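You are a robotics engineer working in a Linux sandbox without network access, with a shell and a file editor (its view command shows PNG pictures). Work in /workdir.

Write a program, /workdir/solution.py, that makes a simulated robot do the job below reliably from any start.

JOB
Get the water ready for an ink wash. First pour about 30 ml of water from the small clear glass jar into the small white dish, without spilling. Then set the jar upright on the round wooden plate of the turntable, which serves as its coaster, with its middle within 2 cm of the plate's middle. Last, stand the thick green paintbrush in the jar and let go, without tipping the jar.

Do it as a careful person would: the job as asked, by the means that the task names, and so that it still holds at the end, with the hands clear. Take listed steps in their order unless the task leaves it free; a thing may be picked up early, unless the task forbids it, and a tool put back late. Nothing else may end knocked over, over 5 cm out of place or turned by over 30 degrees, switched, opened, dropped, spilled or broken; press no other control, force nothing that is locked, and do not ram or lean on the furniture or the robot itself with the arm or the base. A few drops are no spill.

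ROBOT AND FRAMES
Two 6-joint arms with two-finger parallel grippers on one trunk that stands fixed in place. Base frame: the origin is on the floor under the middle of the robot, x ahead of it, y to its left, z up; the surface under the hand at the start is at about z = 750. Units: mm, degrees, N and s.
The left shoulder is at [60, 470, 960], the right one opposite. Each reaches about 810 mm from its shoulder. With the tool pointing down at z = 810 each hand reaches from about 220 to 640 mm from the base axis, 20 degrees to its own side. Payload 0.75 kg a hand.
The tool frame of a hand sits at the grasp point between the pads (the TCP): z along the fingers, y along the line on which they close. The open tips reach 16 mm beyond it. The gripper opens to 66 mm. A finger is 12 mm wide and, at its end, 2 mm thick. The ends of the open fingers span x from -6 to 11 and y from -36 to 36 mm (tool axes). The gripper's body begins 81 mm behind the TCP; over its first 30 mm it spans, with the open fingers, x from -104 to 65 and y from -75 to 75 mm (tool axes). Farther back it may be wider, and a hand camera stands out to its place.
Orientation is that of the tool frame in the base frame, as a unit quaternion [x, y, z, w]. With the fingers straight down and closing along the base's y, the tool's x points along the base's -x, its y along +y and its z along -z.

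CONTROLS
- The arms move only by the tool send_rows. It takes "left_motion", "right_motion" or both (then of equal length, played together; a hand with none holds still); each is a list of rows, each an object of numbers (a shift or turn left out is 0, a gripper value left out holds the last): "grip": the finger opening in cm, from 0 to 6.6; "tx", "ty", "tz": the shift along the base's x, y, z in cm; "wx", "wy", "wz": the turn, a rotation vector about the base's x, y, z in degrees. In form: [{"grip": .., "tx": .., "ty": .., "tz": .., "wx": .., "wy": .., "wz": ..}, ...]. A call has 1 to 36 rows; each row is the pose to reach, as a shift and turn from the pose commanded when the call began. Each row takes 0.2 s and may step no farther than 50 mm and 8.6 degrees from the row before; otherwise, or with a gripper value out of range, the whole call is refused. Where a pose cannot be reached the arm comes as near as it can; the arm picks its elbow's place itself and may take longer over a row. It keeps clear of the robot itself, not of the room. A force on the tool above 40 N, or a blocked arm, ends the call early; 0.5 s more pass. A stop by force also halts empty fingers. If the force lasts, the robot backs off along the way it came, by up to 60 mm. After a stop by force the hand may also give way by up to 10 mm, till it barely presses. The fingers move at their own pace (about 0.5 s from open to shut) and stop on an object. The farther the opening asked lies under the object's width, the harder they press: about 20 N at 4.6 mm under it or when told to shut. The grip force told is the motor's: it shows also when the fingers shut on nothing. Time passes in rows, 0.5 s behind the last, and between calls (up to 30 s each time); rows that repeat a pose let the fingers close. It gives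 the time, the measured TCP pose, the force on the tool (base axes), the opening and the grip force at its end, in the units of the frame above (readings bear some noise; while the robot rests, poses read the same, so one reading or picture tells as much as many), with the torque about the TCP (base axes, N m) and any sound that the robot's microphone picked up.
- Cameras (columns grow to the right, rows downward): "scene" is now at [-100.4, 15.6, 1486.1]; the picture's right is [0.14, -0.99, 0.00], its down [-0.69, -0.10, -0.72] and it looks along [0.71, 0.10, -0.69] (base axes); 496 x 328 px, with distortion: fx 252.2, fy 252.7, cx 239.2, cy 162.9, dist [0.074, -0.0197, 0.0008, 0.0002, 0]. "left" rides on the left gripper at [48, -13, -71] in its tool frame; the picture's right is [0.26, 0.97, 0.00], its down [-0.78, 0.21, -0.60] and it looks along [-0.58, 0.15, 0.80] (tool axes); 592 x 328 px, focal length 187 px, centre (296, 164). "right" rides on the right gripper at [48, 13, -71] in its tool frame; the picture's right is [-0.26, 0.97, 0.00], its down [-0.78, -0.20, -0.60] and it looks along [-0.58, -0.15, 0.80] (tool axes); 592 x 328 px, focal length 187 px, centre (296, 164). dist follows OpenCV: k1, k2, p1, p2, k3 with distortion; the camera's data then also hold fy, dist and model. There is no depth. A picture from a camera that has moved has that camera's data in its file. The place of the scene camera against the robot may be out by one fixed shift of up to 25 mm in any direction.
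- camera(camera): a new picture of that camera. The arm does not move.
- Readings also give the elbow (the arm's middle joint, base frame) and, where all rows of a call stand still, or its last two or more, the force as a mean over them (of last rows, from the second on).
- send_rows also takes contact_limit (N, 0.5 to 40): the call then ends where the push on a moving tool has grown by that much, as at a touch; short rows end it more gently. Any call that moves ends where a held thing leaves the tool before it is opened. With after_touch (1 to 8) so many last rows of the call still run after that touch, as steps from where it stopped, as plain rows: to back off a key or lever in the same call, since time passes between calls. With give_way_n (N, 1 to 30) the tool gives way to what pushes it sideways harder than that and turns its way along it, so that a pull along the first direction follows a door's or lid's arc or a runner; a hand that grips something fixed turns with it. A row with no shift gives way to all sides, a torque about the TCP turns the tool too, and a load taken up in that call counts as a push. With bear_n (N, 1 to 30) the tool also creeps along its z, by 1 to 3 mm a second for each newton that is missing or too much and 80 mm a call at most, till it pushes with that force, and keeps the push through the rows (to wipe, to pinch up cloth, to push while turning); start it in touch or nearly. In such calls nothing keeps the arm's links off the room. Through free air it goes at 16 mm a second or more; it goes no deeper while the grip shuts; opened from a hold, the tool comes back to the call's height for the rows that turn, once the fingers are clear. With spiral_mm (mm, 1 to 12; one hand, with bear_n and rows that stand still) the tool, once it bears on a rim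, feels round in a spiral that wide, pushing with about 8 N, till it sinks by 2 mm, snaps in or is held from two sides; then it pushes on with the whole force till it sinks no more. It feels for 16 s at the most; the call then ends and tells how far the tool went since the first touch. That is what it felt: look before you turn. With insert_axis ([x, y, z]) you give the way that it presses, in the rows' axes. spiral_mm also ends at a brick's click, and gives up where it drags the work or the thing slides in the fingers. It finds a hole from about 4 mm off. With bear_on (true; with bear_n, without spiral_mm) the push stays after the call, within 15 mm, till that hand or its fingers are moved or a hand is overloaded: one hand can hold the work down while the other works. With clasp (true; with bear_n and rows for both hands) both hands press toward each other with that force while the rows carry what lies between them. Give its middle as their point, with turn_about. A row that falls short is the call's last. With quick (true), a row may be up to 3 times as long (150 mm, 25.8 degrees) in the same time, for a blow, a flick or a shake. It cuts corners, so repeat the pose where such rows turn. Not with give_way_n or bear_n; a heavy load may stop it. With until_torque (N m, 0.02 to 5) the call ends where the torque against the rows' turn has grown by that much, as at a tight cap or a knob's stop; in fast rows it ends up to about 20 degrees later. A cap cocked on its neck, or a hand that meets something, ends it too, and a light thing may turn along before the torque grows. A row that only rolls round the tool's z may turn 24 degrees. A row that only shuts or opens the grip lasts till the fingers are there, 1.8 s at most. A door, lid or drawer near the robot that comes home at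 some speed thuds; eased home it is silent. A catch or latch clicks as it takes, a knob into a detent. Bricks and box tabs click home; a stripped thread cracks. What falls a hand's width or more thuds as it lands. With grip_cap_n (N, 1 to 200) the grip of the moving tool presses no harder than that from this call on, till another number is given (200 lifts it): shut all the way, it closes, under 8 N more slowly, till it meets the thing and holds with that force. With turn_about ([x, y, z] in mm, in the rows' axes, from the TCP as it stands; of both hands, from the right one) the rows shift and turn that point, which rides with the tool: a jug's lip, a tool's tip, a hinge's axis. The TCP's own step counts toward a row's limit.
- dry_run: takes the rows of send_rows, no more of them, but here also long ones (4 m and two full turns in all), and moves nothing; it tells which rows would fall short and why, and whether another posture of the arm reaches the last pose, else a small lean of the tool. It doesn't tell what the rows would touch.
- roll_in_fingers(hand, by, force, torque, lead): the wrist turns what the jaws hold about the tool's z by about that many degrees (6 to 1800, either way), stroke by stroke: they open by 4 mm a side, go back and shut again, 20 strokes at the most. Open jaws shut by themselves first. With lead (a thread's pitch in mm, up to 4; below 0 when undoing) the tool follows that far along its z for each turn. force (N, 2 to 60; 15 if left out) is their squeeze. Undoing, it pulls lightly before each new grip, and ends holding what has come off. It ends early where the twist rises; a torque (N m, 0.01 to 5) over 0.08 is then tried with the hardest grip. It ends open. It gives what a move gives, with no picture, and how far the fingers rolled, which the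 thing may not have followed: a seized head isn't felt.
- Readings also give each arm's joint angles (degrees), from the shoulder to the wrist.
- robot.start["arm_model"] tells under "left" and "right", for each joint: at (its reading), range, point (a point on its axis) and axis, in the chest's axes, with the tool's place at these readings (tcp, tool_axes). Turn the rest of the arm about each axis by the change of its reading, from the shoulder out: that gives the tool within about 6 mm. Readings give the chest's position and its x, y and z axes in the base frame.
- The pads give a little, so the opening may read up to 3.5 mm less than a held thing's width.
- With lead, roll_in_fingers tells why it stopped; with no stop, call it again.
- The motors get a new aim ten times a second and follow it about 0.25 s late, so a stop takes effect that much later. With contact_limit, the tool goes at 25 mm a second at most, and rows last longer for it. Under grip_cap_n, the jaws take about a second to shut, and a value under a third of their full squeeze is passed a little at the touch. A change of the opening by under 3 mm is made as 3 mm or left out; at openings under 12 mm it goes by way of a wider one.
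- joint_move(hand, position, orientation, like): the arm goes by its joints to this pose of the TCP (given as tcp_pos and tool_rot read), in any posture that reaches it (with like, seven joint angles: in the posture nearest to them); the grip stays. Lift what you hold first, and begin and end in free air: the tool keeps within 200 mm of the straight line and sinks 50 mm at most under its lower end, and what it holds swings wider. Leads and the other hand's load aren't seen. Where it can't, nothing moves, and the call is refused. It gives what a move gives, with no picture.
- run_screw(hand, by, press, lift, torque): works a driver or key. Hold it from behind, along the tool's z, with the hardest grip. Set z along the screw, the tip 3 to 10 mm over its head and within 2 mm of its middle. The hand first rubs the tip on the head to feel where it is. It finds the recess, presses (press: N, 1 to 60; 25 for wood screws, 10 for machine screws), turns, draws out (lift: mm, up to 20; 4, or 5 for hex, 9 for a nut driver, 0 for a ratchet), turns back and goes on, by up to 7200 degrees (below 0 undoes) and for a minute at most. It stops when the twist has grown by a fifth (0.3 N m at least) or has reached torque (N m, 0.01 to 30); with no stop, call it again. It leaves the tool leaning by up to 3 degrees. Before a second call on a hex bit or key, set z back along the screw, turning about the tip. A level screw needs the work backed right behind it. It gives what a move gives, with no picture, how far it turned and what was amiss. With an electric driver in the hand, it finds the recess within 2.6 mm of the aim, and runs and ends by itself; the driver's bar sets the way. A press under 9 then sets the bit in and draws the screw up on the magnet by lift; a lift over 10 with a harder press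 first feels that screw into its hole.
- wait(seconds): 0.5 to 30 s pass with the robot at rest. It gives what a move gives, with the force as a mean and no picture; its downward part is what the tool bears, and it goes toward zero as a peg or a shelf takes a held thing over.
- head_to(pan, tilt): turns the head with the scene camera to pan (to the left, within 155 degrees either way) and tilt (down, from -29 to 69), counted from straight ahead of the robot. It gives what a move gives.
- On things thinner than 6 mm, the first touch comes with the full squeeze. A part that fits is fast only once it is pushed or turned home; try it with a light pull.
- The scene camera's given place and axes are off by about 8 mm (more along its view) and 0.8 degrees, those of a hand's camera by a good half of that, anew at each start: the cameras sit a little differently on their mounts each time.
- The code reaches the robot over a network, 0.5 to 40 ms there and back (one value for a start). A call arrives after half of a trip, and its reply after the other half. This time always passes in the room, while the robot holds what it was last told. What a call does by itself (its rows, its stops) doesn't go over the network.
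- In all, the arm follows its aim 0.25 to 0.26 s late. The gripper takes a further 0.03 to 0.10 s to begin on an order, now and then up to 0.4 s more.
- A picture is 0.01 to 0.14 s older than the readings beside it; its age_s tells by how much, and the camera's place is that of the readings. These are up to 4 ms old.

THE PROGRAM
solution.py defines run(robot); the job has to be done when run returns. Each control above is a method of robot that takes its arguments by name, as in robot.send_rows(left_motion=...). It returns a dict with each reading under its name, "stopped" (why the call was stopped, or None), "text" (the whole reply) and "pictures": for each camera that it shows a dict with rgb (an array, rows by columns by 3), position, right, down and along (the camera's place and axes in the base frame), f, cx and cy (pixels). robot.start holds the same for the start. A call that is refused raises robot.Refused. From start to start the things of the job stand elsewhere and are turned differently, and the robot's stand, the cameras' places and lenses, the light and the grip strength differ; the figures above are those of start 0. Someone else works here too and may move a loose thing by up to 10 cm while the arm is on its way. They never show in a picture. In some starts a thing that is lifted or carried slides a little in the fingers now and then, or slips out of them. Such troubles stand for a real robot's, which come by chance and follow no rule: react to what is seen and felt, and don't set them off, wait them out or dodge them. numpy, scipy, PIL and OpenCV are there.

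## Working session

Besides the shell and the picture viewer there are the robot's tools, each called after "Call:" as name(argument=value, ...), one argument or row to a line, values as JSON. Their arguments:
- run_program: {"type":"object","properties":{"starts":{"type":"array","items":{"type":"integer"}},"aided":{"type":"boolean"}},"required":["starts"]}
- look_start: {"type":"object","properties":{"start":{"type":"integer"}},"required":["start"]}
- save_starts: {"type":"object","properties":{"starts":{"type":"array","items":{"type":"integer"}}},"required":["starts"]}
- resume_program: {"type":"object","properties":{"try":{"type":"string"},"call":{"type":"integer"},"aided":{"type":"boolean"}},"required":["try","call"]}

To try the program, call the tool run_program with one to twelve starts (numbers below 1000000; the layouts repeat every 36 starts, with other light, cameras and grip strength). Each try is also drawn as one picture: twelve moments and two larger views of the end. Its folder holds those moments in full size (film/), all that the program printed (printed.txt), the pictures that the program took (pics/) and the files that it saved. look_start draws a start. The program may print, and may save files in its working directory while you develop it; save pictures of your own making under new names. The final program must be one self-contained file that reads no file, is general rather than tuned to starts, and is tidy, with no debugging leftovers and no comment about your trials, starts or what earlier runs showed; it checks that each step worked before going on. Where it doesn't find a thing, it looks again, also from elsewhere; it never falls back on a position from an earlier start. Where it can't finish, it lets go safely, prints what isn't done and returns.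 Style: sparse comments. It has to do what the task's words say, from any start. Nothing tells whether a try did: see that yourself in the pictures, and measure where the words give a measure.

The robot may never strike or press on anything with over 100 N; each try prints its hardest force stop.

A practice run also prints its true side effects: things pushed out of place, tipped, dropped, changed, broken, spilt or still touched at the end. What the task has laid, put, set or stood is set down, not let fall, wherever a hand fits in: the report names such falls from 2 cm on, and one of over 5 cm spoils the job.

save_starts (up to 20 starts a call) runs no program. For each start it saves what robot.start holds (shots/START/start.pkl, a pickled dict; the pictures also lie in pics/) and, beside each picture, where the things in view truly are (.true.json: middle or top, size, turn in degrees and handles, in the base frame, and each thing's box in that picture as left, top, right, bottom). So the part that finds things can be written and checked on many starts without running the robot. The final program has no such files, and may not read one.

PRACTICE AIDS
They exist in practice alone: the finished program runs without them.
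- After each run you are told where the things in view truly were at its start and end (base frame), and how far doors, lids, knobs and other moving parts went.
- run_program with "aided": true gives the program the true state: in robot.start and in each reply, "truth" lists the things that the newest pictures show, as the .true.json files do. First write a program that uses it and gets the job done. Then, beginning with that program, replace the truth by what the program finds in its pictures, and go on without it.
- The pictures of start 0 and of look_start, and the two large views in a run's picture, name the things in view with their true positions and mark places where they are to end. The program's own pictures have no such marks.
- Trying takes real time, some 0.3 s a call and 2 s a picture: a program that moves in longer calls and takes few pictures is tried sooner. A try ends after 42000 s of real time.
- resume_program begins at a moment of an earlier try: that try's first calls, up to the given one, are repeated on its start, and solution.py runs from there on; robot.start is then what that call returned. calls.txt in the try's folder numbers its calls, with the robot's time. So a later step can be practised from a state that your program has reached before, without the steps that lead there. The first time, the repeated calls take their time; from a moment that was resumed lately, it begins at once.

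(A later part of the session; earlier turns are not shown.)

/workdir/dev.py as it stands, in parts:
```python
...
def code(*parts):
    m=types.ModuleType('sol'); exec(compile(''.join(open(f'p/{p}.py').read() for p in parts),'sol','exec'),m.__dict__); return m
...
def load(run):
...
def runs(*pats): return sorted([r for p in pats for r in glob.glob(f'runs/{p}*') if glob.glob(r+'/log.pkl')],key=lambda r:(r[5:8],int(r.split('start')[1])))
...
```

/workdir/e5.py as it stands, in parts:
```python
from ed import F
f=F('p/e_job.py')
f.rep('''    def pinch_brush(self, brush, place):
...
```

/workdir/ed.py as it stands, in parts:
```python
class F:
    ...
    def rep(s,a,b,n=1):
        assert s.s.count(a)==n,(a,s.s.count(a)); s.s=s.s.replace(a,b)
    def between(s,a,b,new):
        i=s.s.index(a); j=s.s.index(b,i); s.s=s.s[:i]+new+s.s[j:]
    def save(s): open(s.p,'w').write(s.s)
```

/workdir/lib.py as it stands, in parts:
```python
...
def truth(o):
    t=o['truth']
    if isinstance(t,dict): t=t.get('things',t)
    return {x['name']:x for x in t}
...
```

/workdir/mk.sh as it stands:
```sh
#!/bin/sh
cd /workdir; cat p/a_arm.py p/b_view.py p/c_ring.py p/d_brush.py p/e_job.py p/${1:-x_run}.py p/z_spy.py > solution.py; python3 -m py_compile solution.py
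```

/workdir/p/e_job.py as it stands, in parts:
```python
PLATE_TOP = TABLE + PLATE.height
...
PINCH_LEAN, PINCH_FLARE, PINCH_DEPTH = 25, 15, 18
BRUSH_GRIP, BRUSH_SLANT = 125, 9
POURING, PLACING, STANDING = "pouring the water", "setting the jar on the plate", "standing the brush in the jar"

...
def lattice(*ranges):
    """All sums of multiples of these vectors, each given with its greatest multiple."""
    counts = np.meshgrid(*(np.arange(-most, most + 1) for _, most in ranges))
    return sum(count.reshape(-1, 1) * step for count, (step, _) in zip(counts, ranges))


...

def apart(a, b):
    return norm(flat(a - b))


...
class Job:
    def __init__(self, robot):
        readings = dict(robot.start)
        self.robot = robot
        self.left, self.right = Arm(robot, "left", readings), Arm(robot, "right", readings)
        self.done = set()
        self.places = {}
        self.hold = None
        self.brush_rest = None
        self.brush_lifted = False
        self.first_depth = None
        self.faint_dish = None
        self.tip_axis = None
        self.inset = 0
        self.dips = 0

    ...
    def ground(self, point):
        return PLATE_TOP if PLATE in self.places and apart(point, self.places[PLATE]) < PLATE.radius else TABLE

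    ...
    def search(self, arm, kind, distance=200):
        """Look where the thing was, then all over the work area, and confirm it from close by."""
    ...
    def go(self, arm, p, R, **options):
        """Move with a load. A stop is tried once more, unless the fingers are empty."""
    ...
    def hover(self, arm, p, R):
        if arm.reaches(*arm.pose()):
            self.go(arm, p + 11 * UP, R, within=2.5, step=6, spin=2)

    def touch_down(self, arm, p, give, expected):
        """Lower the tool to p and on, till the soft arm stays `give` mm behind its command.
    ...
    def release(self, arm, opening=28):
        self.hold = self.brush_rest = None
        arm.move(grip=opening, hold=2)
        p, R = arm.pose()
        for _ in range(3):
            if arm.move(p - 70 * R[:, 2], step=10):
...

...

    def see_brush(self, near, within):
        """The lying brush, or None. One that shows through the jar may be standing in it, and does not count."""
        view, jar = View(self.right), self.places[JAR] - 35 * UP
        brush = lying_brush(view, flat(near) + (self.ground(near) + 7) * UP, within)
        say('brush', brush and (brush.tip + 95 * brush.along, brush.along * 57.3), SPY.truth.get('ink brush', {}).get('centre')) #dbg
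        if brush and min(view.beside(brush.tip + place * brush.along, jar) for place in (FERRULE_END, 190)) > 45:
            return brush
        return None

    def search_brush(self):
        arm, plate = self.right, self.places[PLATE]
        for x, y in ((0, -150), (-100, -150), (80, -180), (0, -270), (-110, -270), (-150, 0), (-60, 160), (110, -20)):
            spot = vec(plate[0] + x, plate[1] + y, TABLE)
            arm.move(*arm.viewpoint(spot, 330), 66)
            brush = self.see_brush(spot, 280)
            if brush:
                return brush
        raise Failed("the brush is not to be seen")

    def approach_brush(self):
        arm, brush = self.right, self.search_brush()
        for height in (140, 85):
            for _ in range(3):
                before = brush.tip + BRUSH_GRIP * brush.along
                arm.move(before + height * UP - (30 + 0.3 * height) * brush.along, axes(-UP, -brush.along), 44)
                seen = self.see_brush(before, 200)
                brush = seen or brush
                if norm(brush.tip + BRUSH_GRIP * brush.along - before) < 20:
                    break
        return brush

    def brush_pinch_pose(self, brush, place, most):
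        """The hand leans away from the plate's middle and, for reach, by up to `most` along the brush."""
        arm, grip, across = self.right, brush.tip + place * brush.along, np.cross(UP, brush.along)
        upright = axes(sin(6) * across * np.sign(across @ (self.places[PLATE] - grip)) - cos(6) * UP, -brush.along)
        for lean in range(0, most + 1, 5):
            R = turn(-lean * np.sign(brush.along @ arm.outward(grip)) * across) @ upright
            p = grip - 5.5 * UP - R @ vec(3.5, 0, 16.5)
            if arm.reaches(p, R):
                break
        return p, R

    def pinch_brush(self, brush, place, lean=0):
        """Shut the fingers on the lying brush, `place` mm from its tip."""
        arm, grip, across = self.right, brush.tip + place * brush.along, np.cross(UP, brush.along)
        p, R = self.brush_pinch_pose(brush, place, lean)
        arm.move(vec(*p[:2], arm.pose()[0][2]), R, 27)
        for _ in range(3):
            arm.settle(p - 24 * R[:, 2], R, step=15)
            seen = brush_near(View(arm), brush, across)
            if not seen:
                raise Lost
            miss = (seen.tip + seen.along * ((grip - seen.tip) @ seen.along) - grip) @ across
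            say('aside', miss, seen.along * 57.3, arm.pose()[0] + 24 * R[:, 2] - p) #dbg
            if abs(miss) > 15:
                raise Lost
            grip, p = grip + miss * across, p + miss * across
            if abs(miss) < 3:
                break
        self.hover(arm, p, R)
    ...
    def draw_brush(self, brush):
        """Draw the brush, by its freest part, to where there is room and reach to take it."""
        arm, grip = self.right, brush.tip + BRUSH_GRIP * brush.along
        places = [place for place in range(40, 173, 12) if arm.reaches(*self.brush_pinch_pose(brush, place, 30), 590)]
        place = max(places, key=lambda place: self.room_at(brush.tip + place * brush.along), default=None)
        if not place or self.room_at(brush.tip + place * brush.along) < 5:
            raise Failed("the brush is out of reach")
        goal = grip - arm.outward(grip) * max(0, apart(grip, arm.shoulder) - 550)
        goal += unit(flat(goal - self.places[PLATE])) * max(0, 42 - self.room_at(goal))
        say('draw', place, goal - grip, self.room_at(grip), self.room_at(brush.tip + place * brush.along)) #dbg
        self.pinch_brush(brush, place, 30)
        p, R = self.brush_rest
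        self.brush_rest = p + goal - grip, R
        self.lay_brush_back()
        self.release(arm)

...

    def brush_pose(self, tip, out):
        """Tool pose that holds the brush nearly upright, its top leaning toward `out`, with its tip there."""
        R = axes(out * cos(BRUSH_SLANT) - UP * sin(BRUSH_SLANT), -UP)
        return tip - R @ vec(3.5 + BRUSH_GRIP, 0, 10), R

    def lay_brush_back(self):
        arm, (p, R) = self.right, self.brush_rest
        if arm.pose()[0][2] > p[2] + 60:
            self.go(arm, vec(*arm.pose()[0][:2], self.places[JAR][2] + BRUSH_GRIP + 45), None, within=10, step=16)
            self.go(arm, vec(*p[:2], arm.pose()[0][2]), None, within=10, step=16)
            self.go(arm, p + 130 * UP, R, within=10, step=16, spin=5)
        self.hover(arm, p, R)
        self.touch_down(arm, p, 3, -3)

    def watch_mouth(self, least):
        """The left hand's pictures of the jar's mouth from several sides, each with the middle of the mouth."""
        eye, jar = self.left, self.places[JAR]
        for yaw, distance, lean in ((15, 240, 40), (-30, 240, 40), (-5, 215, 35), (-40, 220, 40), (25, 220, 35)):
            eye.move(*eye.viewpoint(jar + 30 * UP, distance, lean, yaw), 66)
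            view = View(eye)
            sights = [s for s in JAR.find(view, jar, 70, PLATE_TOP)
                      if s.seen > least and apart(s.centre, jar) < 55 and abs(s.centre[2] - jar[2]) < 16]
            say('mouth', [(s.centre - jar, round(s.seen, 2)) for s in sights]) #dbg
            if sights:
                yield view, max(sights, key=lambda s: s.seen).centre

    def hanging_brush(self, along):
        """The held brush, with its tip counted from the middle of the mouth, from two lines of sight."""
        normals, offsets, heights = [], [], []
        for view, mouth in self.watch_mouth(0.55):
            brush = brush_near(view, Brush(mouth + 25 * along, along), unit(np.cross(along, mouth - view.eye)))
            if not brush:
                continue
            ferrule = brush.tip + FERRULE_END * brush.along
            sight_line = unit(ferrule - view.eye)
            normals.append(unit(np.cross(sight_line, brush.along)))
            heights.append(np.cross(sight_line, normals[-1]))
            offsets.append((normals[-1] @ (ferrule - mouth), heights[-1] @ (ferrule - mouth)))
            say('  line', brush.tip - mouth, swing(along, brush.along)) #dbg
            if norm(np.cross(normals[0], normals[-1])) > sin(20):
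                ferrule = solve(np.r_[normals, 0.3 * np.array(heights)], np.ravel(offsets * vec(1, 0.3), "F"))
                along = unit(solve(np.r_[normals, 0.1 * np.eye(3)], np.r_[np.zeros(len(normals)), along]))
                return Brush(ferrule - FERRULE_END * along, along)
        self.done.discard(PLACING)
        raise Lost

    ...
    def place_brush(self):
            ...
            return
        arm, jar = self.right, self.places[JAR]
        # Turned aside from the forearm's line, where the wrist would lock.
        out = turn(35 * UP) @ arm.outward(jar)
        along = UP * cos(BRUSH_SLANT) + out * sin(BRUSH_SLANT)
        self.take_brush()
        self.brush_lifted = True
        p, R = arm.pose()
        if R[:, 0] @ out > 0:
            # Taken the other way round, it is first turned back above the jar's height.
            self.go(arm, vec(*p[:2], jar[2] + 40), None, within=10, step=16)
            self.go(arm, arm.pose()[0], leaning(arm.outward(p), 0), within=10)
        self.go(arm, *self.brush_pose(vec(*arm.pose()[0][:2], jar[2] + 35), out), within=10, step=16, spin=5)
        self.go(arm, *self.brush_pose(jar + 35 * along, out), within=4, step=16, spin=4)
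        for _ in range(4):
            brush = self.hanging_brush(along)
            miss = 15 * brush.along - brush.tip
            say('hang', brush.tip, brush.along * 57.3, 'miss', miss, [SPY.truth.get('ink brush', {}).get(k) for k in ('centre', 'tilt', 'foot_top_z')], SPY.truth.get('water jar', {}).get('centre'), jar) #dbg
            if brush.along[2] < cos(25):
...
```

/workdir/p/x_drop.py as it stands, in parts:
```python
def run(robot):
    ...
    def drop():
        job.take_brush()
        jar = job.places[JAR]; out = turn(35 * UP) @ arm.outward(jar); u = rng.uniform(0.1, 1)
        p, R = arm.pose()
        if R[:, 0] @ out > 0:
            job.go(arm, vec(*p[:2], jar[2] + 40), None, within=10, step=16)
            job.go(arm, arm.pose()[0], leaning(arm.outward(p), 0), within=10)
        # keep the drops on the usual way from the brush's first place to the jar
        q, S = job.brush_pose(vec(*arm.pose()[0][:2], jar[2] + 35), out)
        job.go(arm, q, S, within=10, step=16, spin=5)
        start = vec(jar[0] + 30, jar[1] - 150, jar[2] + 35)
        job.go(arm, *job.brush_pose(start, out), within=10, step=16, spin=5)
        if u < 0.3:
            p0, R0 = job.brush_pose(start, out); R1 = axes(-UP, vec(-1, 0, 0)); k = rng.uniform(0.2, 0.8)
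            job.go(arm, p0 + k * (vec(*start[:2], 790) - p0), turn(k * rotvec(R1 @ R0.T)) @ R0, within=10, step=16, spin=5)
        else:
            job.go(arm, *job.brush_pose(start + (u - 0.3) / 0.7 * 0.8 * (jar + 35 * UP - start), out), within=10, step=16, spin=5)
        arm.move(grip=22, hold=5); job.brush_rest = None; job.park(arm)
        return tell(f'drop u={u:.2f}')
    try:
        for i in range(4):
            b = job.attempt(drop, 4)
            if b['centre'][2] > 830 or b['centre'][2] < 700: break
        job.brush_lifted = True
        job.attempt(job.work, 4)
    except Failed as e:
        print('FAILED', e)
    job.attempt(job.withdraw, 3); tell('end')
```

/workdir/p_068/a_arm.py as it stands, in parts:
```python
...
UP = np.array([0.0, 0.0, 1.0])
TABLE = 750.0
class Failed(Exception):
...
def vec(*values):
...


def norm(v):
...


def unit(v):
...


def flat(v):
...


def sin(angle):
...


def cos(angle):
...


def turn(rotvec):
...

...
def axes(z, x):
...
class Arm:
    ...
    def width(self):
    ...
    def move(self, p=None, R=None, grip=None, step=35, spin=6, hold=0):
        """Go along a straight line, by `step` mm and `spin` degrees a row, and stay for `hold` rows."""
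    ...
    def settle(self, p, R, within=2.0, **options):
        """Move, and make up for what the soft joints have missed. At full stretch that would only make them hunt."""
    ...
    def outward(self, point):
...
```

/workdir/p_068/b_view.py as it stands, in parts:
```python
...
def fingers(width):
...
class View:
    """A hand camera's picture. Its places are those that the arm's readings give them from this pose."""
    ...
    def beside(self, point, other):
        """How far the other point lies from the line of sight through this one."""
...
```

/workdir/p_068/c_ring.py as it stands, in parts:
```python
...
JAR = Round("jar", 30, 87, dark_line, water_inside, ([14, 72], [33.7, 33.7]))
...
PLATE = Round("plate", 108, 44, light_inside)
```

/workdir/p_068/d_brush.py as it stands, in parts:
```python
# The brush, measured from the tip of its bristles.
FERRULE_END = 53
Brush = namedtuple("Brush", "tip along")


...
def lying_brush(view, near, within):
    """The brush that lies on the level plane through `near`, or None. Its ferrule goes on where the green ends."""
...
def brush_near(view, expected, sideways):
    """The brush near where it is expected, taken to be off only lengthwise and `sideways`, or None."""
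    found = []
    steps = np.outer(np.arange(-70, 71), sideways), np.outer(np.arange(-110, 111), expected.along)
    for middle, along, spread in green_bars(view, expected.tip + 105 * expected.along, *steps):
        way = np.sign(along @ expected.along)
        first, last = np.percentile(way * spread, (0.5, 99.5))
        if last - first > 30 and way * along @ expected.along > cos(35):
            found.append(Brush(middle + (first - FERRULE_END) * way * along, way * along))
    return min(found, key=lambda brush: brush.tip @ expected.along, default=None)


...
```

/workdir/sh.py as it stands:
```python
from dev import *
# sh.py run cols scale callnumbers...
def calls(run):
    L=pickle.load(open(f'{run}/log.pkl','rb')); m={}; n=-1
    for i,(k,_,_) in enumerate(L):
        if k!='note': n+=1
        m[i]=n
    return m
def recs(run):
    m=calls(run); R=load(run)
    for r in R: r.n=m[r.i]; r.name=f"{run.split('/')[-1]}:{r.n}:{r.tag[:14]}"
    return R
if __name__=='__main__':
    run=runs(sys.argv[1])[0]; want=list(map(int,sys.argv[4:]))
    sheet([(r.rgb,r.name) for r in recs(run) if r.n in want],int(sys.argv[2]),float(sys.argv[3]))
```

View /workdir/v/a.png

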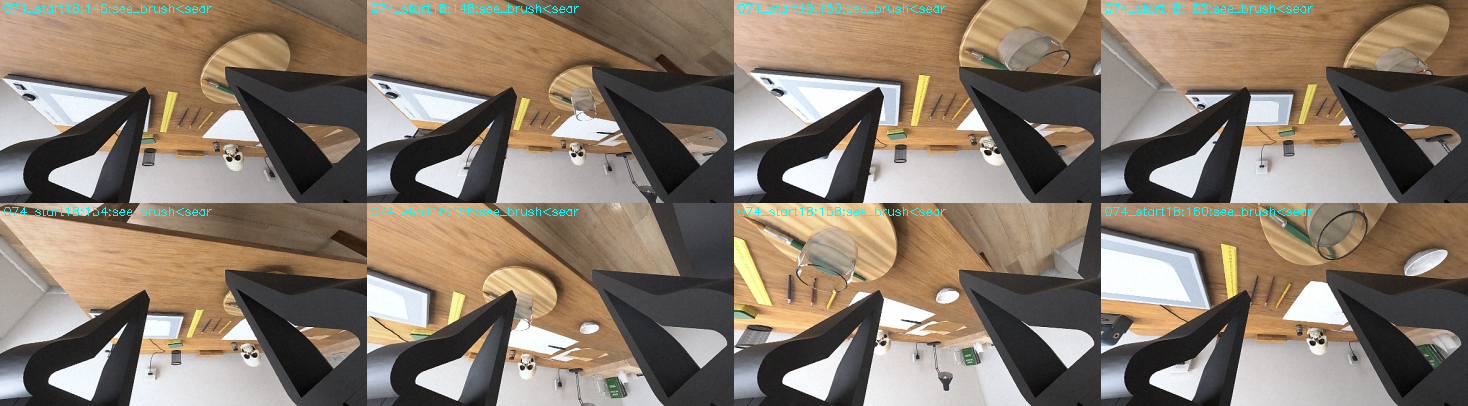

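```bash
cd /workdir && cp p_068/e_job.py p/e_job.py && cat > e6.py <<'EOF'
from ed import F
f=F('p/d_brush.py')
f.rep('''FERRULE_END = 53
Brush = namedtuple("Brush", "tip along")
''','''FERRULE_END, BRUSH_END = 53, 190


class Brush(namedtuple("Brush", "tip along")):
    def at(self, place):
        return self.tip + place * self.along

    def reversed(self):
        return Brush(self.at(BRUSH_END), -self.along)
''')
f.rep("expected.tip + 105 * expected.along","expected.at(105)")
f.save()
f=F('p/e_job.py')
f.rep('''BRUSH_GRIP, BRUSH_SLANT = 125, 9
''','''BRUSH_GRIP, BRUSH_SLANT = 125, 9
''')
f.rep('''def apart(a, b):''','''def hand_skin(width):
    """Points on the right hand's fingers, camera and body, in tool axes."""
    edges = [np.linspace(finger[:2].mean(0), root, 8)[1:] for finger in fingers(width) for root in finger[2:6]]
    camera = vec(48, 13, -71) + lattice((vec(9, 0, 7), 2), (vec(0, 13, 0), 2))
    return np.concatenate([*edges, camera, vec(-19, 0, -81) + lattice((vec(17, 0, 0), 5), (vec(0, 15, 0), 5))])


def apart(a, b):''')
f.rep('''        self.brush_rest = None
        self.brush_lifted = False
''','''        self.first_brush = None
        self.brush_rest = None
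        self.brush_lifted = False
''')
f.between('    def see_brush(self, near, within):','    def search_brush(self):','''    def see_brush(self, near, within):
        """The lying brush, or None. One that shows through the jar may be standing in it, and does not count."""
        view, jar = View(self.right), self.places[JAR] - 35 * UP
        brush = lying_brush(view, flat(near) + (PLATE_TOP + 7) * UP, within)
        if not brush or self.ground(brush.at(BRUSH_END / 2)) == TABLE:
            brush = lying_brush(view, flat(near) + (TABLE + 7) * UP, within)
        say('brush', brush and (brush.at(95), brush.along * 57.3), SPY.truth.get('ink brush', {}).get('centre')) #dbg
        if brush and min(view.beside(brush.at(place), jar) for place in (FERRULE_END, BRUSH_END)) > 45:
            return brush
        return None

''')
f.between('    def approach_brush(self):','    def brush_pose(self, tip, out):','''    def approach_brush(self):
        arm, brush = self.right, self.search_brush()
        for height in (140, 85):
            for _ in range(3):
                before = brush.at(BRUSH_GRIP)
                above = before + (height if before[2] < PLATE_TOP else 135) * UP
                arm.move(above - (30 + 0.3 * height) * brush.along, axes(-UP, -brush.along), 44)
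                brush = self.see_brush(before, 200) or brush
                if norm(brush.at(BRUSH_GRIP) - before) < 20:
                    break
        return brush

    def pinch_on(self, brush, place, pitch, roll):
        """Tool pose with the fingertips down beside the lying brush, slanting along it and across it."""
        R = axes(pitch * brush.along + roll * np.cross(UP, brush.along) - UP, -brush.along)
        return brush.at(place) + (13.5 * abs(R[2, 1]) - 7) * UP - R @ vec(3.5, 0, 16.5), R

    def ease(self, p, R):
        """How much the right hand, at the brush, has to spare: beside plate and jar, and in reach."""
        skin, spare = p + hand_skin(27) @ R.T, [592 - norm(p - 200 * R[:, 2] - self.right.shoulder)]
        for kind, radius, margin in ((PLATE, PLATE.radius, -4), (JAR, 43, 4)):
            offsets = skin - self.places[kind]
            spare.append(np.maximum(np.hypot(*offsets.T[:2]) - radius, offsets[:, 2] - margin).min())
        return min(spare)

    def off_plate(self, brush, gap):
        """The shift that leaves this gap between the plate and a brush on the table."""
        plate = self.places[PLATE]
        away = flat(brush.at(np.clip((plate - brush.tip) @ brush.along, 0, BRUSH_END)) - plate)
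        return unit(away) * max(0, PLATE.radius + gap - norm(away)) * (brush.tip[2] < PLATE_TOP)

    def pinch_brush(self, brush, p, R):
        arm, grip, across = self.right, p + R @ vec(3.5, 0, 16.5), np.cross(UP, brush.along)
        arm.move(vec(*(p - 24 * R[:, 2])[:2], arm.pose()[0][2]), R, 27)
        for _ in range(3):
            arm.settle(p - 24 * R[:, 2], R, step=15)
            seen = brush_near(View(arm), brush, across)
            if not seen:
                raise Lost
            miss = (seen.at((grip - seen.tip) @ seen.along) - grip) @ across
            say('aside', miss, seen.along * 57.3, arm.pose()[0] + 24 * R[:, 2] - p) #dbg
            if abs(miss) > 15:
                raise Lost
            grip, p = grip + miss * across, p + miss * across
            if abs(miss) < 3:
                break
        self.hover(arm, p, R)
        self.touch_down(arm, p, 3, -3)
        self.brush_rest = p, R
        if not arm.move(grip=0, hold=4):
            arm.move(grip=0, hold=4)

    def handy_place(self):
        """Where the brush first lay, shifted to where there is room and reach to take it."""
        arm, grip, along = self.right, self.first_brush.at(BRUSH_GRIP), self.first_brush.along
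        tip = flat(self.first_brush.tip) - arm.outward(grip) * max(0, apart(grip, arm.shoulder) - 560)
        brush = Brush(tip + (TABLE + 7) * UP, along)
        return Brush(brush.tip + self.off_plate(brush, 44), along)

    def shift_brush(self, brush):
        """Move the brush from where it lies awkwardly, with whatever grip has the most ease."""
        arm, home, choices = self.right, self.handy_place(), []
        slants = product(np.arange(-0.6, 0.7, 0.2), np.arange(-0.36, 0.4, 0.12))
        for slant, (lying, laid) in product(slants, product((brush, brush.reversed()), (home, home.reversed()))):
            if lying.along @ arm.outward(lying.tip) > -0.4 and lying.along @ laid.along > -0.2:
                for place in np.linspace(40, 170, 6) if lying is brush else np.linspace(20, 150, 6):
                    poses = [self.pinch_on(where, place, *slant) for where in (lying, laid)]
                    if laid.along @ arm.outward(laid.tip) > -0.4:
                        choices.append((min(*(self.ease(*pose) for pose in poses), 25), norm(slant * vec(8, 20)), poses))
        ease, _, (pick, put) = max(choices, key=lambda choice: choice[0] - choice[1], default=(-1, 0, (0, 0)))
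        say('shift', ease, _, pick and pick[0], pick and pick[1][:, 2] * 57.3, put and put[0]) #dbg
        if ease < 0:
            raise Failed("the brush lies where the hand cannot take it")
        high = self.places[JAR][2] + 50
        arm.move(vec(*arm.pose()[0][:2], high))
        self.pinch_brush(brush, *pick)
        self.go(arm, arm.pose()[0] + 10 * UP + self.off_plate(brush, 15), None, within=8, step=8)
        self.go(arm, vec(*arm.pose()[0][:2], high), None, within=15, step=16)
        self.brush_rest = put
        self.lay_brush_back(high)
        self.release(arm)

    def take_brush(self):
        arm = self.right
        for _ in range(3):
            brush = self.approach_brush()
            self.first_brush = self.first_brush or brush
            # The hand leans away from the plate's middle.
            roll = 0.105 * np.sign(np.cross(UP, brush.along) @ (self.places[PLATE] - brush.tip))
            pose = self.pinch_on(brush, BRUSH_GRIP, 0, roll)
            say('ease', self.ease(*pose), self.off_plate(brush, 3)) #dbg
            if self.ease(*pose) > -4 and not self.off_plate(brush, 3).any():
                break
            self.shift_brush(brush)
        else:
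            raise Lost
        self.pinch_brush(brush, *pose)
        self.go(arm, arm.pose()[0] + 30 * UP, None, within=8, step=8)
        say('width', arm.width()) #dbg
        if not 4 < arm.width() < 14:
            raise Lost

''')
f.between('    def lay_brush_back(self):','    def watch_mouth(self, least):','''    def lay_brush_back(self, high):
        arm, (p, R) = self.right, self.brush_rest
        if arm.pose()[0][2] > p[2] + 60:
            self.go(arm, vec(*arm.pose()[0][:2], high), None, within=15, step=16)
            self.go(arm, vec(*p[:2], high), None, within=15, step=16)
            self.go(arm, vec(*p[:2], self.places[JAR][2] + 30), R, within=10, step=16, spin=5)
        self.hover(arm, p, R)
        self.touch_down(arm, p, 3, -3)

''')
f.rep("                self.lay_brush_back()\n","                self.lay_brush_back(self.places[JAR][2] + BRUSH_GRIP + 45)\n")
f.rep('''        if R[:, 0] @ out > 0:
            # Taken the other way round, it is first turned back above the jar's height.
''','''        if R[:, 0] @ out > 0 or p[2] > PLATE_TOP + 30:
            # Taken the other way round or beside the jar, it is first turned above the jar's height.
''')
f.rep("ferrule = brush.tip + FERRULE_END * brush.along","ferrule = brush.at(FERRULE_END)")
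f.save()
EOF
cp p_068/d_brush.py p/d_brush.py; PYTHONPATH=. python3 e6.py; cat > t101.py <<'EOF'
from sh import *
import time
S=code('a_arm','b_view','c_ring','d_brush','e_job')
class Stop(Exception): pass
def say(*a):
    if a[0]=='shift': print('   ',*[round(x,1) if isinstance(x,float) else x for x in a]); raise Stop
S.say=say
st=pickle.load(open('shots/0/start.pkl','rb'))
def case(pl,c,yaw,z):
    job=S.Job(types.SimpleNamespace(start=st)); job.places={S.PLATE:S.vec(*pl,794),S.JAR:S.vec(*pl,881)}
    job.first_brush=S.Brush(S.vec(pl[0]-95,pl[1]-150,757),S.vec(1,0,0))
    al=S.vec(S.cos(yaw+90),S.sin(yaw+90),0); b=S.Brush(S.vec(pl[0]+c[0],pl[1]+c[1],z)-95*al,al)
    roll=0.105*np.sign(np.cross(S.UP,b.along)@(job.places[S.PLATE]-b.tip)); e=job.ease(*job.pinch_on(b,125,0,roll))
    print(pl,c,yaw,z,'ease %.0f'%e,job.off_plate(b,3))
    t=time.time()
    if e<-4 or job.off_plate(b,3).any():
        try: job.shift_brush(b)
        except Stop: pass
for pl in ((420,-50),(420,-150),(520,-50),(520,-100)): case(pl,(0,-150),-90,757)
case((470,-50),(61,-90),-84,757); case((470,-50),(166,-39),4,757); case((470,-100),(62,10),-12,801); case((420,-50),(179,-72),-161,757)
case((470,-150),(170,-79),2,757); case((520,-50),(44,-16),162,801); case((520,-50),(170,-60),0,757); case((470,-100),(0,-100),-90,757); case((470,-100),(-60,-30),20,801)
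case((470,-100),(80,-150),-90,757);case((520,-50),(90,-150),-90,757)
EOF
time python3 t101.py
```

```text
(420, -50) (0, -150) -90 757 ease 11 [ 0. -0.  0.]
(420, -150) (0, -150) -90 757 ease 11 [ 0. -0.  0.]
(520, -50) (0, -150) -90 757 ease 11 [ 0. -0.  0.]
(520, -100) (0, -150) -90 757 ease 11 [ 0. -0.  0.]
(470, -50) (61, -90) -84 757 ease -7 [  1.6 -15.    0. ]
    shift 12.6 7.4 [ 606.6 -137.8  770.4] [  8.5  20.1 -53. ] [ 545.4 -207.7  770.4]
(470, -50) (166, -39) 4 757 ease -135 [0. 0. 0.]
    shift 5.1 6.8 [ 636.5 -149.4  768.7] [  9.5  29.6 -48.1] [ 409.7 -198.3  768.7]
(470, -100) (62, 10) -12 801 ease -56 [ 0. -0.  0.]
    shift 9.4 4.0 [ 521.9 -147.   812.1] [ -1.8  22.  -52.9] [ 412.2 -254.   768.1]
(420, -50) (179, -72) -161 757 ease -65 [0. 0. 0.]
    shift 25 7.2 [ 602.3 -148.9  770.1] [ 18.4   6.3 -53.9] [ 446.5 -207.6  770.1]
(470, -150) (170, -79) 2 757 ease -69 [0. 0. 0.]
    shift 19.6 4.0 [ 640.  -286.9  768.1] [  5.6  21.4 -52.9] [ 412.2 -300.   768.1]
(520, -50) (44, -16) 162 801 ease -41 [ 0. -0.  0.]
    shift 10.5 1.6 [ 540.9 -137.1  810.9] [  3.5  10.7 -56.2] [ 445.2 -202.   766.9]
(520, -50) (170, -60) 0 757 ease -170 [0. 0. 0.]
    shift -9.0 8.7 [ 684.6 -170.1  769.7] [ 16.9  28.2 -46.9] [ 459.9 -196.6  769.7]
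(470, -100) (0, -100) -90 757 ease -22 [  0. -11.   0.]
    shift 1.8 7.4 [ 551.5 -205.3  769.2] [-10.6  19.1 -53. ] [ 551.5 -257.3  769.2]
(470, -100) (-60, -30) 20 801 ease -15 [-0. -0.  0.]
    shift -1 0 0 0 0
(470, -100) (80, -150) -90 757 ease 33 [ 0. -0.  0.]
(520, -50) (90, -150) -90 757 ease -42 [ 0. -0.  0.]
    shift 23.5 4.8 [ 584.5 -203.9  769.2] [  0.   13.4 -55.7] [ 494.5 -205.9  769.2]
real	0m2.938s
user	0m2.364s
sys	0m0.172s
```

```bash
cd /workdir && cat > e7.py <<'EOF'
from ed import F
f=F('p/e_job.py')
f.between('    def shift_brush(self, brush):','        high = self.places[JAR][2] + 50','''    def easiest_pinch(self, brush, home):
        """The tool poses that take the brush and lay it at `home` with the most to spare and the least slant."""
        out, choices = self.right.outward(brush.tip), []
        home = home if home.along @ out > 0 else home.reversed()
        for lying, first in ((brush, 40), (brush.reversed(), 20)):
            # The wrist cannot roll through half a turn.
            if lying.along @ out >= -min(0.5, home.along @ out):
                for place, pitch, roll in product(range(first, 171, 26), *np.outer((0.2, 0.12), range(-3, 4))):
                    poses = [self.pinch_on(where, place, pitch, roll) for where in (lying, home)]
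                    choices.append((min(self.ease(*pose) for pose in poses), np.hypot(8 * pitch, 20 * roll), poses))
        ease, slant, poses = max(choices, key=lambda choice: min(choice[0], 25) - choice[1])
        say('shift', ease, slant, poses[0][0], poses[0][1][:, 2] * 57.3, poses[1][0]) #dbg
        if ease < -3:
            raise Failed("the brush lies where the hand cannot take it")
        return poses

    def shift_brush(self, brush):
        arm, (pick, put) = self.right, self.easiest_pinch(brush, self.handy_place())
''')
f.save()
f=F('p/x_drop.py')
f.rep("u = rng.uniform(0.1, 1)","u = rng.uniform(0.25, 0.9)")
f.rep("range(4)","range(3)")
f.save()
EOF
PYTHONPATH=. python3 e7.py; python3 t101.py | grep -B1 shift | grep -v '^--' | head -24; ./mk.sh x_drop
```

```text
(470, -50) (61, -90) -84 757 ease -7 [  1.6 -15.    0. ]
    shift 12.6 7.4 [ 606.6 -137.8  770.4] [  8.5  20.1 -53. ] [ 545.4 -207.7  770.4]
(470, -50) (166, -39) 4 757 ease -135 [0. 0. 0.]
    shift 11.8 7.9 [ 635.7 -153.3  767.9] [ 16.7  21.4 -50.5] [ 534.1 -206.8  767.9]
(470, -100) (62, 10) -12 801 ease -56 [ 0. -0.  0.]
    shift 9.4 4.0 [ 521.9 -147.   812.1] [ -1.8  22.  -52.9] [ 412.2 -254.   768.1]
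(420, -50) (179, -72) -161 757 ease -65 [0. 0. 0.]
    shift 25.1 7.2 [ 602.3 -148.9  770.1] [ 18.4   6.3 -53.9] [ 446.5 -207.6  770.1]
(470, -150) (170, -79) 2 757 ease -69 [0. 0. 0.]
    shift 24.9 4.8 [ 638.2 -287.6  769.2] [ 13.4   0.5 -55.7] [ 528.5 -305.9  769.2]
(520, -50) (44, -16) 162 801 ease -41 [ 0. -0.  0.]
    shift 10.5 1.6 [ 540.9 -137.1  810.9] [  3.5  10.7 -56.2] [ 445.2 -202.   766.9]
(520, -50) (170, -60) 0 757 ease -170 [0. 0. 0.]
    shift -9.0 8.7 [ 684.6 -170.1  769.7] [ 16.9  28.2 -46.9] [ 459.9 -196.6  769.7]
(470, -100) (0, -100) -90 757 ease -22 [  0. -11.   0.]
    shift 1.8 7.4 [ 551.5 -205.3  769.2] [-10.6  19.1 -53. ] [ 551.5 -257.3  769.2]
(470, -100) (-60, -30) 20 801 ease -15 [-0. -0.  0.]
    shift 11.3 1.6 [382.1 -53.3 809.5] [  3.8 -10.6 -56.2] [ 551.7 -252.   765.5]
(520, -50) (90, -150) -90 757 ease -42 [ 0. -0.  0.]
    shift 23.5 4.8 [ 584.5 -203.9  769.2] [  0.   13.4 -55.7] [ 494.5 -205.9  769.2]
```

Call:
run_program(
  starts=[0,1,3,10,2,4],
  aided=true,
)

```text
start 0: the program ran to its end; ended at 215 s after 125 calls; force stops 0; side effects: none; picture: runs/075_start0/film.png
truly, at the start (base frame, mm): water jar middle [446.0, 110.0, 794.0], turned -104.0 degrees; mixing dish middle [560.0, 257.0, 765.0], turned -76.0 degrees; turntable top [470.0, -50.0, 795.0], turned -90.0 degrees; ink brush middle [470.0, -200.0, 756.0], turned -90.0 degrees; turntable plate middle [470.0, -50.0, 788.0], turned to -0.0 degrees (shut 0.0, open 360.0)
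truly, at the end (base frame, mm): water jar middle [462.0, -51.0, 839.0], turned -115.0 degrees; mixing dish middle [560.0, 257.0, 765.0], turned -76.0 degrees; turntable top [470.0, -50.0, 795.0], turned -88.0 degrees; ink brush middle [619.0, -2.0, 756.0], turned 27.0 degrees
truly, parts that move: turntable plate turns from 0 (shut) to 360 (open) degrees: -0 at the start, -0 to 2.4 on the way, 2.4 at the end
   TXT 105 ['heard: thud']
drop u=0.87 107 brush [149.  48. 756.] yaw 27.0 tilt 92 tt [470. -50.] 2.4 jar [-8. -1.]
FAILED the brush is not to be seen
end 125 brush [149.  48. 756.] yaw 27.0 tilt 92 tt [470. -50.] 2.4 jar [-8. -1.]

start 1: the program ran to its end; ended at 490 s after 383 calls; force stops 0; side effects: none; picture: runs/075_start1/film.png
truly, at the start (base frame, mm): water jar middle [373.0, 127.0, 794.0], turned 153.0 degrees; mixing dish middle [558.0, 302.0, 765.0], turned -18.0 degrees; turntable top [470.0, -100.0, 795.0], turned -90.0 degrees; ink brush middle [470.0, -250.0, 756.0], turned -90.0 degrees; turntable plate middle [470.0, -100.0, 788.0], turned to -0.0 degrees (shut 0.0, open 360.0)
truly, at the end (base frame, mm): water jar middle [473.0, -99.0, 839.0], turned 146.0 degrees; mixing dish middle [558.0, 302.0, 765.0], turned -18.0 degrees; turntable top [470.0, -100.0, 795.0], turned -92.0 degrees; ink brush middle [519.0, -192.0, 756.0], turned 105.0 degrees
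truly, parts that move: turntable plate turns from 0 (shut) to 360 (open) degrees: -0 at the start, -2.4 to -0 on the way, -2.1 at the end
   TXT 110 ['heard: thud']
drop u=0.70 112 brush [139.  -8. 756.] yaw 171.0 tilt 92 tt [ 470. -100.] -2.4 jar [3. 1.]
   STOP 180 stopped in row 1 (right hand): the held thing left the tool; the commanded pose is now the measured one
recover 180 ['go']
   TXT 208 ['heard: thud']
drop u=0.35 210 brush [114. -57. 756.] yaw -19.0 tilt 92 tt [ 470. -100.] -2.1 jar [3. 1.]
drop u=0.27 286 brush [  -3. -121.  756.] yaw 117.0 tilt 92 tt [ 470. -100.] -2.1 jar [3. 1.]
   STOP 352 stopped in row 10 (right hand): the held thing left the tool; the commanded pose is now the measured one
recover 352 ['place_brush', 'go']
FAILED the brush is not to be seen
end 383 brush [ 49. -92. 756.] yaw 105.0 tilt 92 tt [ 470. -100.] -2.1 jar [3. 1.]

start 3: the program ran to its end; ended at 273 s after 195 calls; force stops 0; side effects: brush was pushed out of place; picture: runs/075_start3/film.png
truly, at the start (base frame, mm): water jar middle [337.0, 164.0, 794.0], turned 26.0 degrees; mixing dish middle [511.0, 272.0, 765.0], turned -147.0 degrees; turntable top [420.0, -50.0, 795.0], turned -90.0 degrees; ink brush middle [420.0, -200.0, 756.0], turned -90.0 degrees; turntable plate middle [420.0, -50.0, 788.0], turned to -0.0 degrees (shut 0.0, open 360.0)
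truly, at the end (base frame, mm): water jar middle [421.0, -53.0, 839.0], turned 19.0 degrees; mixing dish middle [511.0, 272.0, 765.0], turned -147.0 degrees; turntable top [420.0, -50.0, 795.0], turned -87.0 degrees; ink brush middle [616.0, -64.0, 760.0], turned -153.0 degrees
truly, parts that move: turntable plate turns from 0 (shut) to 360 (open) degrees: -0 at the start, -0 to 3.3 on the way, 3.1 at the end
   TXT 83 ['heard: thud']
drop u=0.78 85 brush [205. -16. 760.] yaw -172.0 tilt 94 tt [420. -50.] 3.1 jar [ 1. -3.]
recover 116 ['take_brush', 'shift_brush', 'go']
recover 150 ['take_brush', 'shift_brush', 'go']
recover 182 ['take_brush', 'shift_brush', 'go']
FAILED the brush lies where the hand cannot take it
end 195 brush [196. -14. 760.] yaw -153.0 tilt 94 tt [420. -50.] 3.1 jar [ 1. -3.]

start 10: the program ran to its end; ended at 511 s after 376 calls; force stops 0; side effects: spilled 5 ml or g; brush green was dropped, not set down; something was spilt; picture: runs/075_start10/film.png
truly, at the start (base frame, mm): water jar middle [492.0, 65.0, 794.0], turned 95.0 degrees; mixing dish middle [506.0, 271.0, 765.0], turned -126.0 degrees; turntable top [470.0, -150.0, 795.0], turned -90.0 degrees; ink brush middle [470.0, -300.0, 756.0], turned -90.0 degrees; turntable plate middle [470.0, -150.0, 788.0], turned to -0.0 degrees (shut 0.0, open 360.0)
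truly, at the end (base frame, mm): water jar middle [463.0, -151.0, 839.0], turned 88.0 degrees; mixing dish middle [506.0, 271.0, 765.0], turned -126.0 degrees; ink brush middle [472.0, -135.0, 880.0], turned 2.0 degrees; turntable plate middle [470.0, -150.0, 788.0], turned to 3.8 degrees (shut 0.0, open 360.0)
truly, parts that move: turntable plate turns from 0 (shut) to 360 (open) degrees: -0 at the start, -2.7 to 4.4 on the way, 3.8 at the end; light box switch turns from -10 (shut) to 10 (open) degrees: -10 at the start, -10 to -10 on the way, -10 at the end; dimmer dial turns from 0 (shut) to 240 (open) degrees: 0 at the start, 0 to 0 on the way, 0 at the end
recover 43 ['put_on_plate', 'carry']
   STOP 86 stopped in row 3 (right hand): the held thing left the tool; the commanded pose is now the measured one
recover 86 ['put_on_plate', 'carry', 'go']
   TXT 157 ['heard: thud']
drop u=0.51 159 brush [  76. -199.  756.] yaw -7.0 tilt 92 tt [ 470. -150.] -2.7 jar [-7.  0.]
   TXT 185 ['heard: thud']
drop u=0.74 187 brush [ 71.  -8. 801.] yaw 172.0 tilt 92 tt [ 470. -150.] -2.7 jar [-7.  0.]
   TXT 262 ['heard: thud, thud']
drop u=0.76 264 brush [184. -11. 756.] yaw -15.0 tilt 92 tt [ 470. -150.] 3.8 jar [-7. -1.]
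end 376 brush [  2.  15. 880.] yaw 2.0 tilt 32 tt [ 470. -150.] 3.8 jar [-7. -1.]

start 2: the program ran to its end; ended at 147 s after 104 calls; force stops 0; side effects: none; picture: runs/075_start2/film.png
truly, at the start (base frame, mm): water jar middle [408.0, 38.0, 794.0], turned 32.0 degrees; mixing dish middle [510.0, 286.0, 765.0], turned -79.0 degrees; turntable top [470.0, -100.0, 795.0], turned -90.0 degrees; ink brush middle [470.0, -250.0, 756.0], turned -90.0 degrees; turntable plate middle [470.0, -100.0, 788.0], turned to -0.0 degrees (shut 0.0, open 360.0)
truly, at the end (base frame, mm): water jar middle [472.0, -100.0, 839.0], turned 20.0 degrees; mixing dish middle [510.0, 286.0, 765.0], turned -79.0 degrees; turntable top [470.0, -100.0, 795.0], turned -83.0 degrees; ink brush middle [511.0, -124.0, 801.0], turned 166.0 degrees
truly, parts that move: turntable plate turns from 0 (shut) to 360 (open) degrees: -0 at the start, -0 to 7 on the way, 7 at the end
   TXT 84 ['heard: thud']
drop u=0.41 86 brush [ 41. -24. 801.] yaw 166.0 tilt 92 tt [ 470. -100.] 7.0 jar [2. 0.]
FAILED the brush is not to be seen
end 104 brush [ 41. -24. 801.] yaw 166.0 tilt 92 tt [ 470. -100.] 7.0 jar [2. 0.]

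start 4: the program ran to its end; ended at 144 s after 103 calls; force stops 0; side effects: none; picture: runs/075_start4/film.png
truly, at the start (base frame, mm): water jar middle [360.0, 80.0, 794.0], turned -39.0 degrees; mixing dish middle [578.0, 336.0, 765.0], turned -92.0 degrees; turntable top [470.0, -100.0, 795.0], turned -90.0 degrees; ink brush middle [470.0, -250.0, 756.0], turned -90.0 degrees; turntable plate middle [470.0, -100.0, 788.0], turned to -0.0 degrees (shut 0.0, open 360.0)
truly, at the end (base frame, mm): water jar middle [465.0, -99.0, 839.0], turned -59.0 degrees; mixing dish middle [578.0, 336.0, 765.0], turned -92.0 degrees; turntable top [470.0, -100.0, 795.0], turned -95.0 degrees; ink brush middle [511.0, -118.0, 801.0], turned -4.0 degrees; turntable plate middle [470.0, -100.0, 788.0], turned to -4.7 degrees (shut 0.0, open 360.0)
truly, parts that move: turntable plate turns from 0 (shut) to 360 (open) degrees: -0 at the start, -4.8 to -0 on the way, -4.7 at the end
   TXT 83 ['heard: thud']
drop u=0.45 85 brush [ 41. -18. 801.] yaw -4.0 tilt 92 tt [ 470. -100.] -4.7 jar [-5.  1.]
FAILED the brush is not to be seen
end 103 brush [ 41. -18. 801.] yaw -4.0 tilt 92 tt [ 470. -100.] -4.7 jar [-5.  1.]
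```

```bash
cd /workdir && cat > t102.py <<'EOF'
from sh import *
import re
tot=0
for run in runs('0'):
    L=pickle.load(open(run+'/log.pkl','rb')); m=calls(run)
    if not any(n!='note' and 'brush' in k.get('tag','') for n,k,o in L) or run[5:8] in('074','075'): continue
    tot+=1; prev=None
    for i,(n,k,o) in enumerate(L):
        if n=='send_rows':
            if o.get('stopped') and 'left the tool' in o['stopped'] and 'brush' in k['tag']:
                nxt=next((x for a,b,x in L[i:] if a=='note' and re.search(r'\] brush ',x)),'')
                print(run[5:],m[i],k['tag'],o['stopped'][:18],np.round(o['right_tcp_pos']),len(k.get('right_motion',[])),nxt[-24:])
print(tot)
EOF
python3 t102.py; for r in runs/0{45,51,54,57,59,6[0-4],68}_start*; do [ -f $r/log.pkl ] && continue; n=$(wc -l < $r/calls.txt); k=$(ls $r/pics | grep -c right.png); echo -n "${r#runs/}:$n/$k "; done | sed 's/_start/_/g'
```

```text
045_324:116/9 045_325:148/19 045_326:145/20 045_327:110/9 045_328:148/19 045_329:149/20 045_330:144/20 045_331:207/19 045_332:140/19 045_333:103/9 045_334:145/19 045_335:146/20 051_348:141/19 051_349:144/19 051_350:113/9 051_351:137/20 051_352:147/19 051_353:212/34 051_354:136/20 051_355:123/10 051_356:191/23 051_357:143/20 051_358:144/19 051_359:146/20 054_360:119/10 054_361:147/20 054_362:146/21 054_363:109/9 054_364:502/23 054_365:145/19 054_366:149/20 054_367:146/20 054_368:141/19 054_369:111/10 054_370:144/19 054_371:147/20 057_372:119/10 057_373:150/20 057_374:117/9 057_375:218/36 057_376:145/20 057_377:110/9 057_378:144/20 057_379:135/19 057_380:136/19 057_381:139/19 057_382:148/23 057_383:145/21 059_375:91/3 060_375:92/2 061_375:93/2 062_375:94/2 063_375:95/2 064_384:146/19 064_385:148/20 064_386:160/15 064_387:135/20 064_388:143/19 064_389:144/20 064_390:180/24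 064_391:201/20 064_392:161/24 064_393:145/20 064_394:147/19 064_395:145/19 068_396:424/44 068_397:141/19 068_398:148/20 068_399:147/9 068_400:213/19 068_401:150/20 068_402:143/20 068_403:163/23 068_404:252/32 068_405:139/20 068_406:154/23 068_603:180/23 Traceback (most recent call last):
  File "/workdir/t102.py", line 5, in <module>
    L=pickle.load(open(run+'/log.pkl','rb')); m=calls(run)
                                                ~~~~~^^^^^
  File "/workdir/sh.py", line 5, in calls
    for i,(k,_,_) in enumerate(L):
          ^^^^^^^
ValueError: not enough values to unpack (expected 3, got 2)
```

```bash
cd /workdir && sed -i "s/for run in runs('0'):/for run in runs('02','03','04','05','06'):/" t102.py && python3 t102.py 2>&1 | tail -30
```

```text
020_start53 306 go<place_brush stopped in row 7 ( [ 505. -198.  873.] 22 ) [495.0, -184.0, 756.0]
020_start53 340 go<place_brush stopped in row 11  [ 528. -174.  927.] 21 
020_start70 142 go<place_brush stopped in row 14  [ 458. -303.  956.] 22 ) [524.0, -266.0, 756.0]
021_start53 116 go<place_brush stopped in row 5 ( [ 502. -200.  841.] 22 ) [476.0, -167.0, 756.0]
029_start103 139 go<take_brush stopped in row 4 ( [ 454. -202.  792.] 4 ) [425.0, -204.0, 756.0]
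029_start104 114 go<take_brush stopped in row 4 ( [ 505. -308.  800.] 4 ) [477.0, -302.0, 756.0]
029_start106 117 go<place_brush stopped in row 4 ( [ 454. -305.  838.] 22 ) [432.0, -292.0, 756.0]
029_start109 180 go<place_brush stopped in row 15  [ 510. -245.  969.] 22 e [450.0, -277.0, 756.0]
029_start109 219 go<place_brush stopped in row 5 ( [ 434. -301.  855.] 9 e [436.0, -275.0, 756.0]
031_start87 113 go<place_brush stopped in row 1 ( [ 505. -303.  803.] 21 ) [473.0, -305.0, 756.0]
033_start300 124 go<place_brush stopped in row 10  [ 452. -243.  897.] 22 ) [465.0, -207.0, 756.0]
037_start323 176 go<place_brush stopped in row 2 ( [ 509. -256.  804.] 22 ) [478.0, -244.0, 756.0]
038_start319 91 go<place_brush stopped in row 6 ( [ 460. -200.  880.] 8 ) [448.0, -183.0, 756.0]
039_start58 116 go<place_brush stopped in row 8 ( [ 504. -300.  883.] 21 ) [505.0, -254.0, 756.0]
039_start77 162 go<place_brush stopped in row 7 ( [ 549. -243.  877.] 21 ) [551.0, -248.0, 756.0]
039_start103 128 go<place_brush stopped in row 9 ( [ 462. -198.  930.] 9 ) [533.0, -165.0, 756.0]
040_start77 120 go<take_brush stopped in row 4 ( [ 554. -249.  791.] 4 ) [521.0, -242.0, 756.0]
043_start23 150 go<place_brush stopped in row 1 ( [ 556. -252.  800.] 21 ) [521.0, -249.0, 756.0]
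044_start87 183 go<take_brush stopped in row 4 ( [ 505. -304.  798.] 4 ) [479.0, -287.0, 756.0]
048_start307 122 go<take_brush stopped in row 4 ( [ 555. -207.  792.] 4 ) [519.0, -199.0, 756.0]
048_start331 161 go<take_brush stopped in row 4 ( [ 553. -249.  798.] 4 ) [526.0, -242.0, 756.0]
049_start87 121 go<place_brush stopped in row 12  [ 508. -301.  935.] 21 ) [568.0, -268.0, 756.0]
049_start303 122 go<place_brush stopped in row 7 ( [ 505. -298.  883.] 21 ) [506.0, -301.0, 756.0]
050_start19 128 go<place_brush stopped in row 4 ( [ 556. -202.  841.] 22 ) [526.0, -183.0, 756.0]
053_start28 192 go<place_brush stopped in row 18  [ 558. -235.  981.] 21 ) [587.0, -326.0, 756.0]
055_start366 151 go<place_brush stopped in row 2 ( [ 505. -252.  801.] 22 ) [474.0, -236.0, 756.0]
056_start364 159 go<place_brush stopped in row 13  [ 513. -254.  941.] 22 ) [562.0, -213.0, 756.0]
187
```

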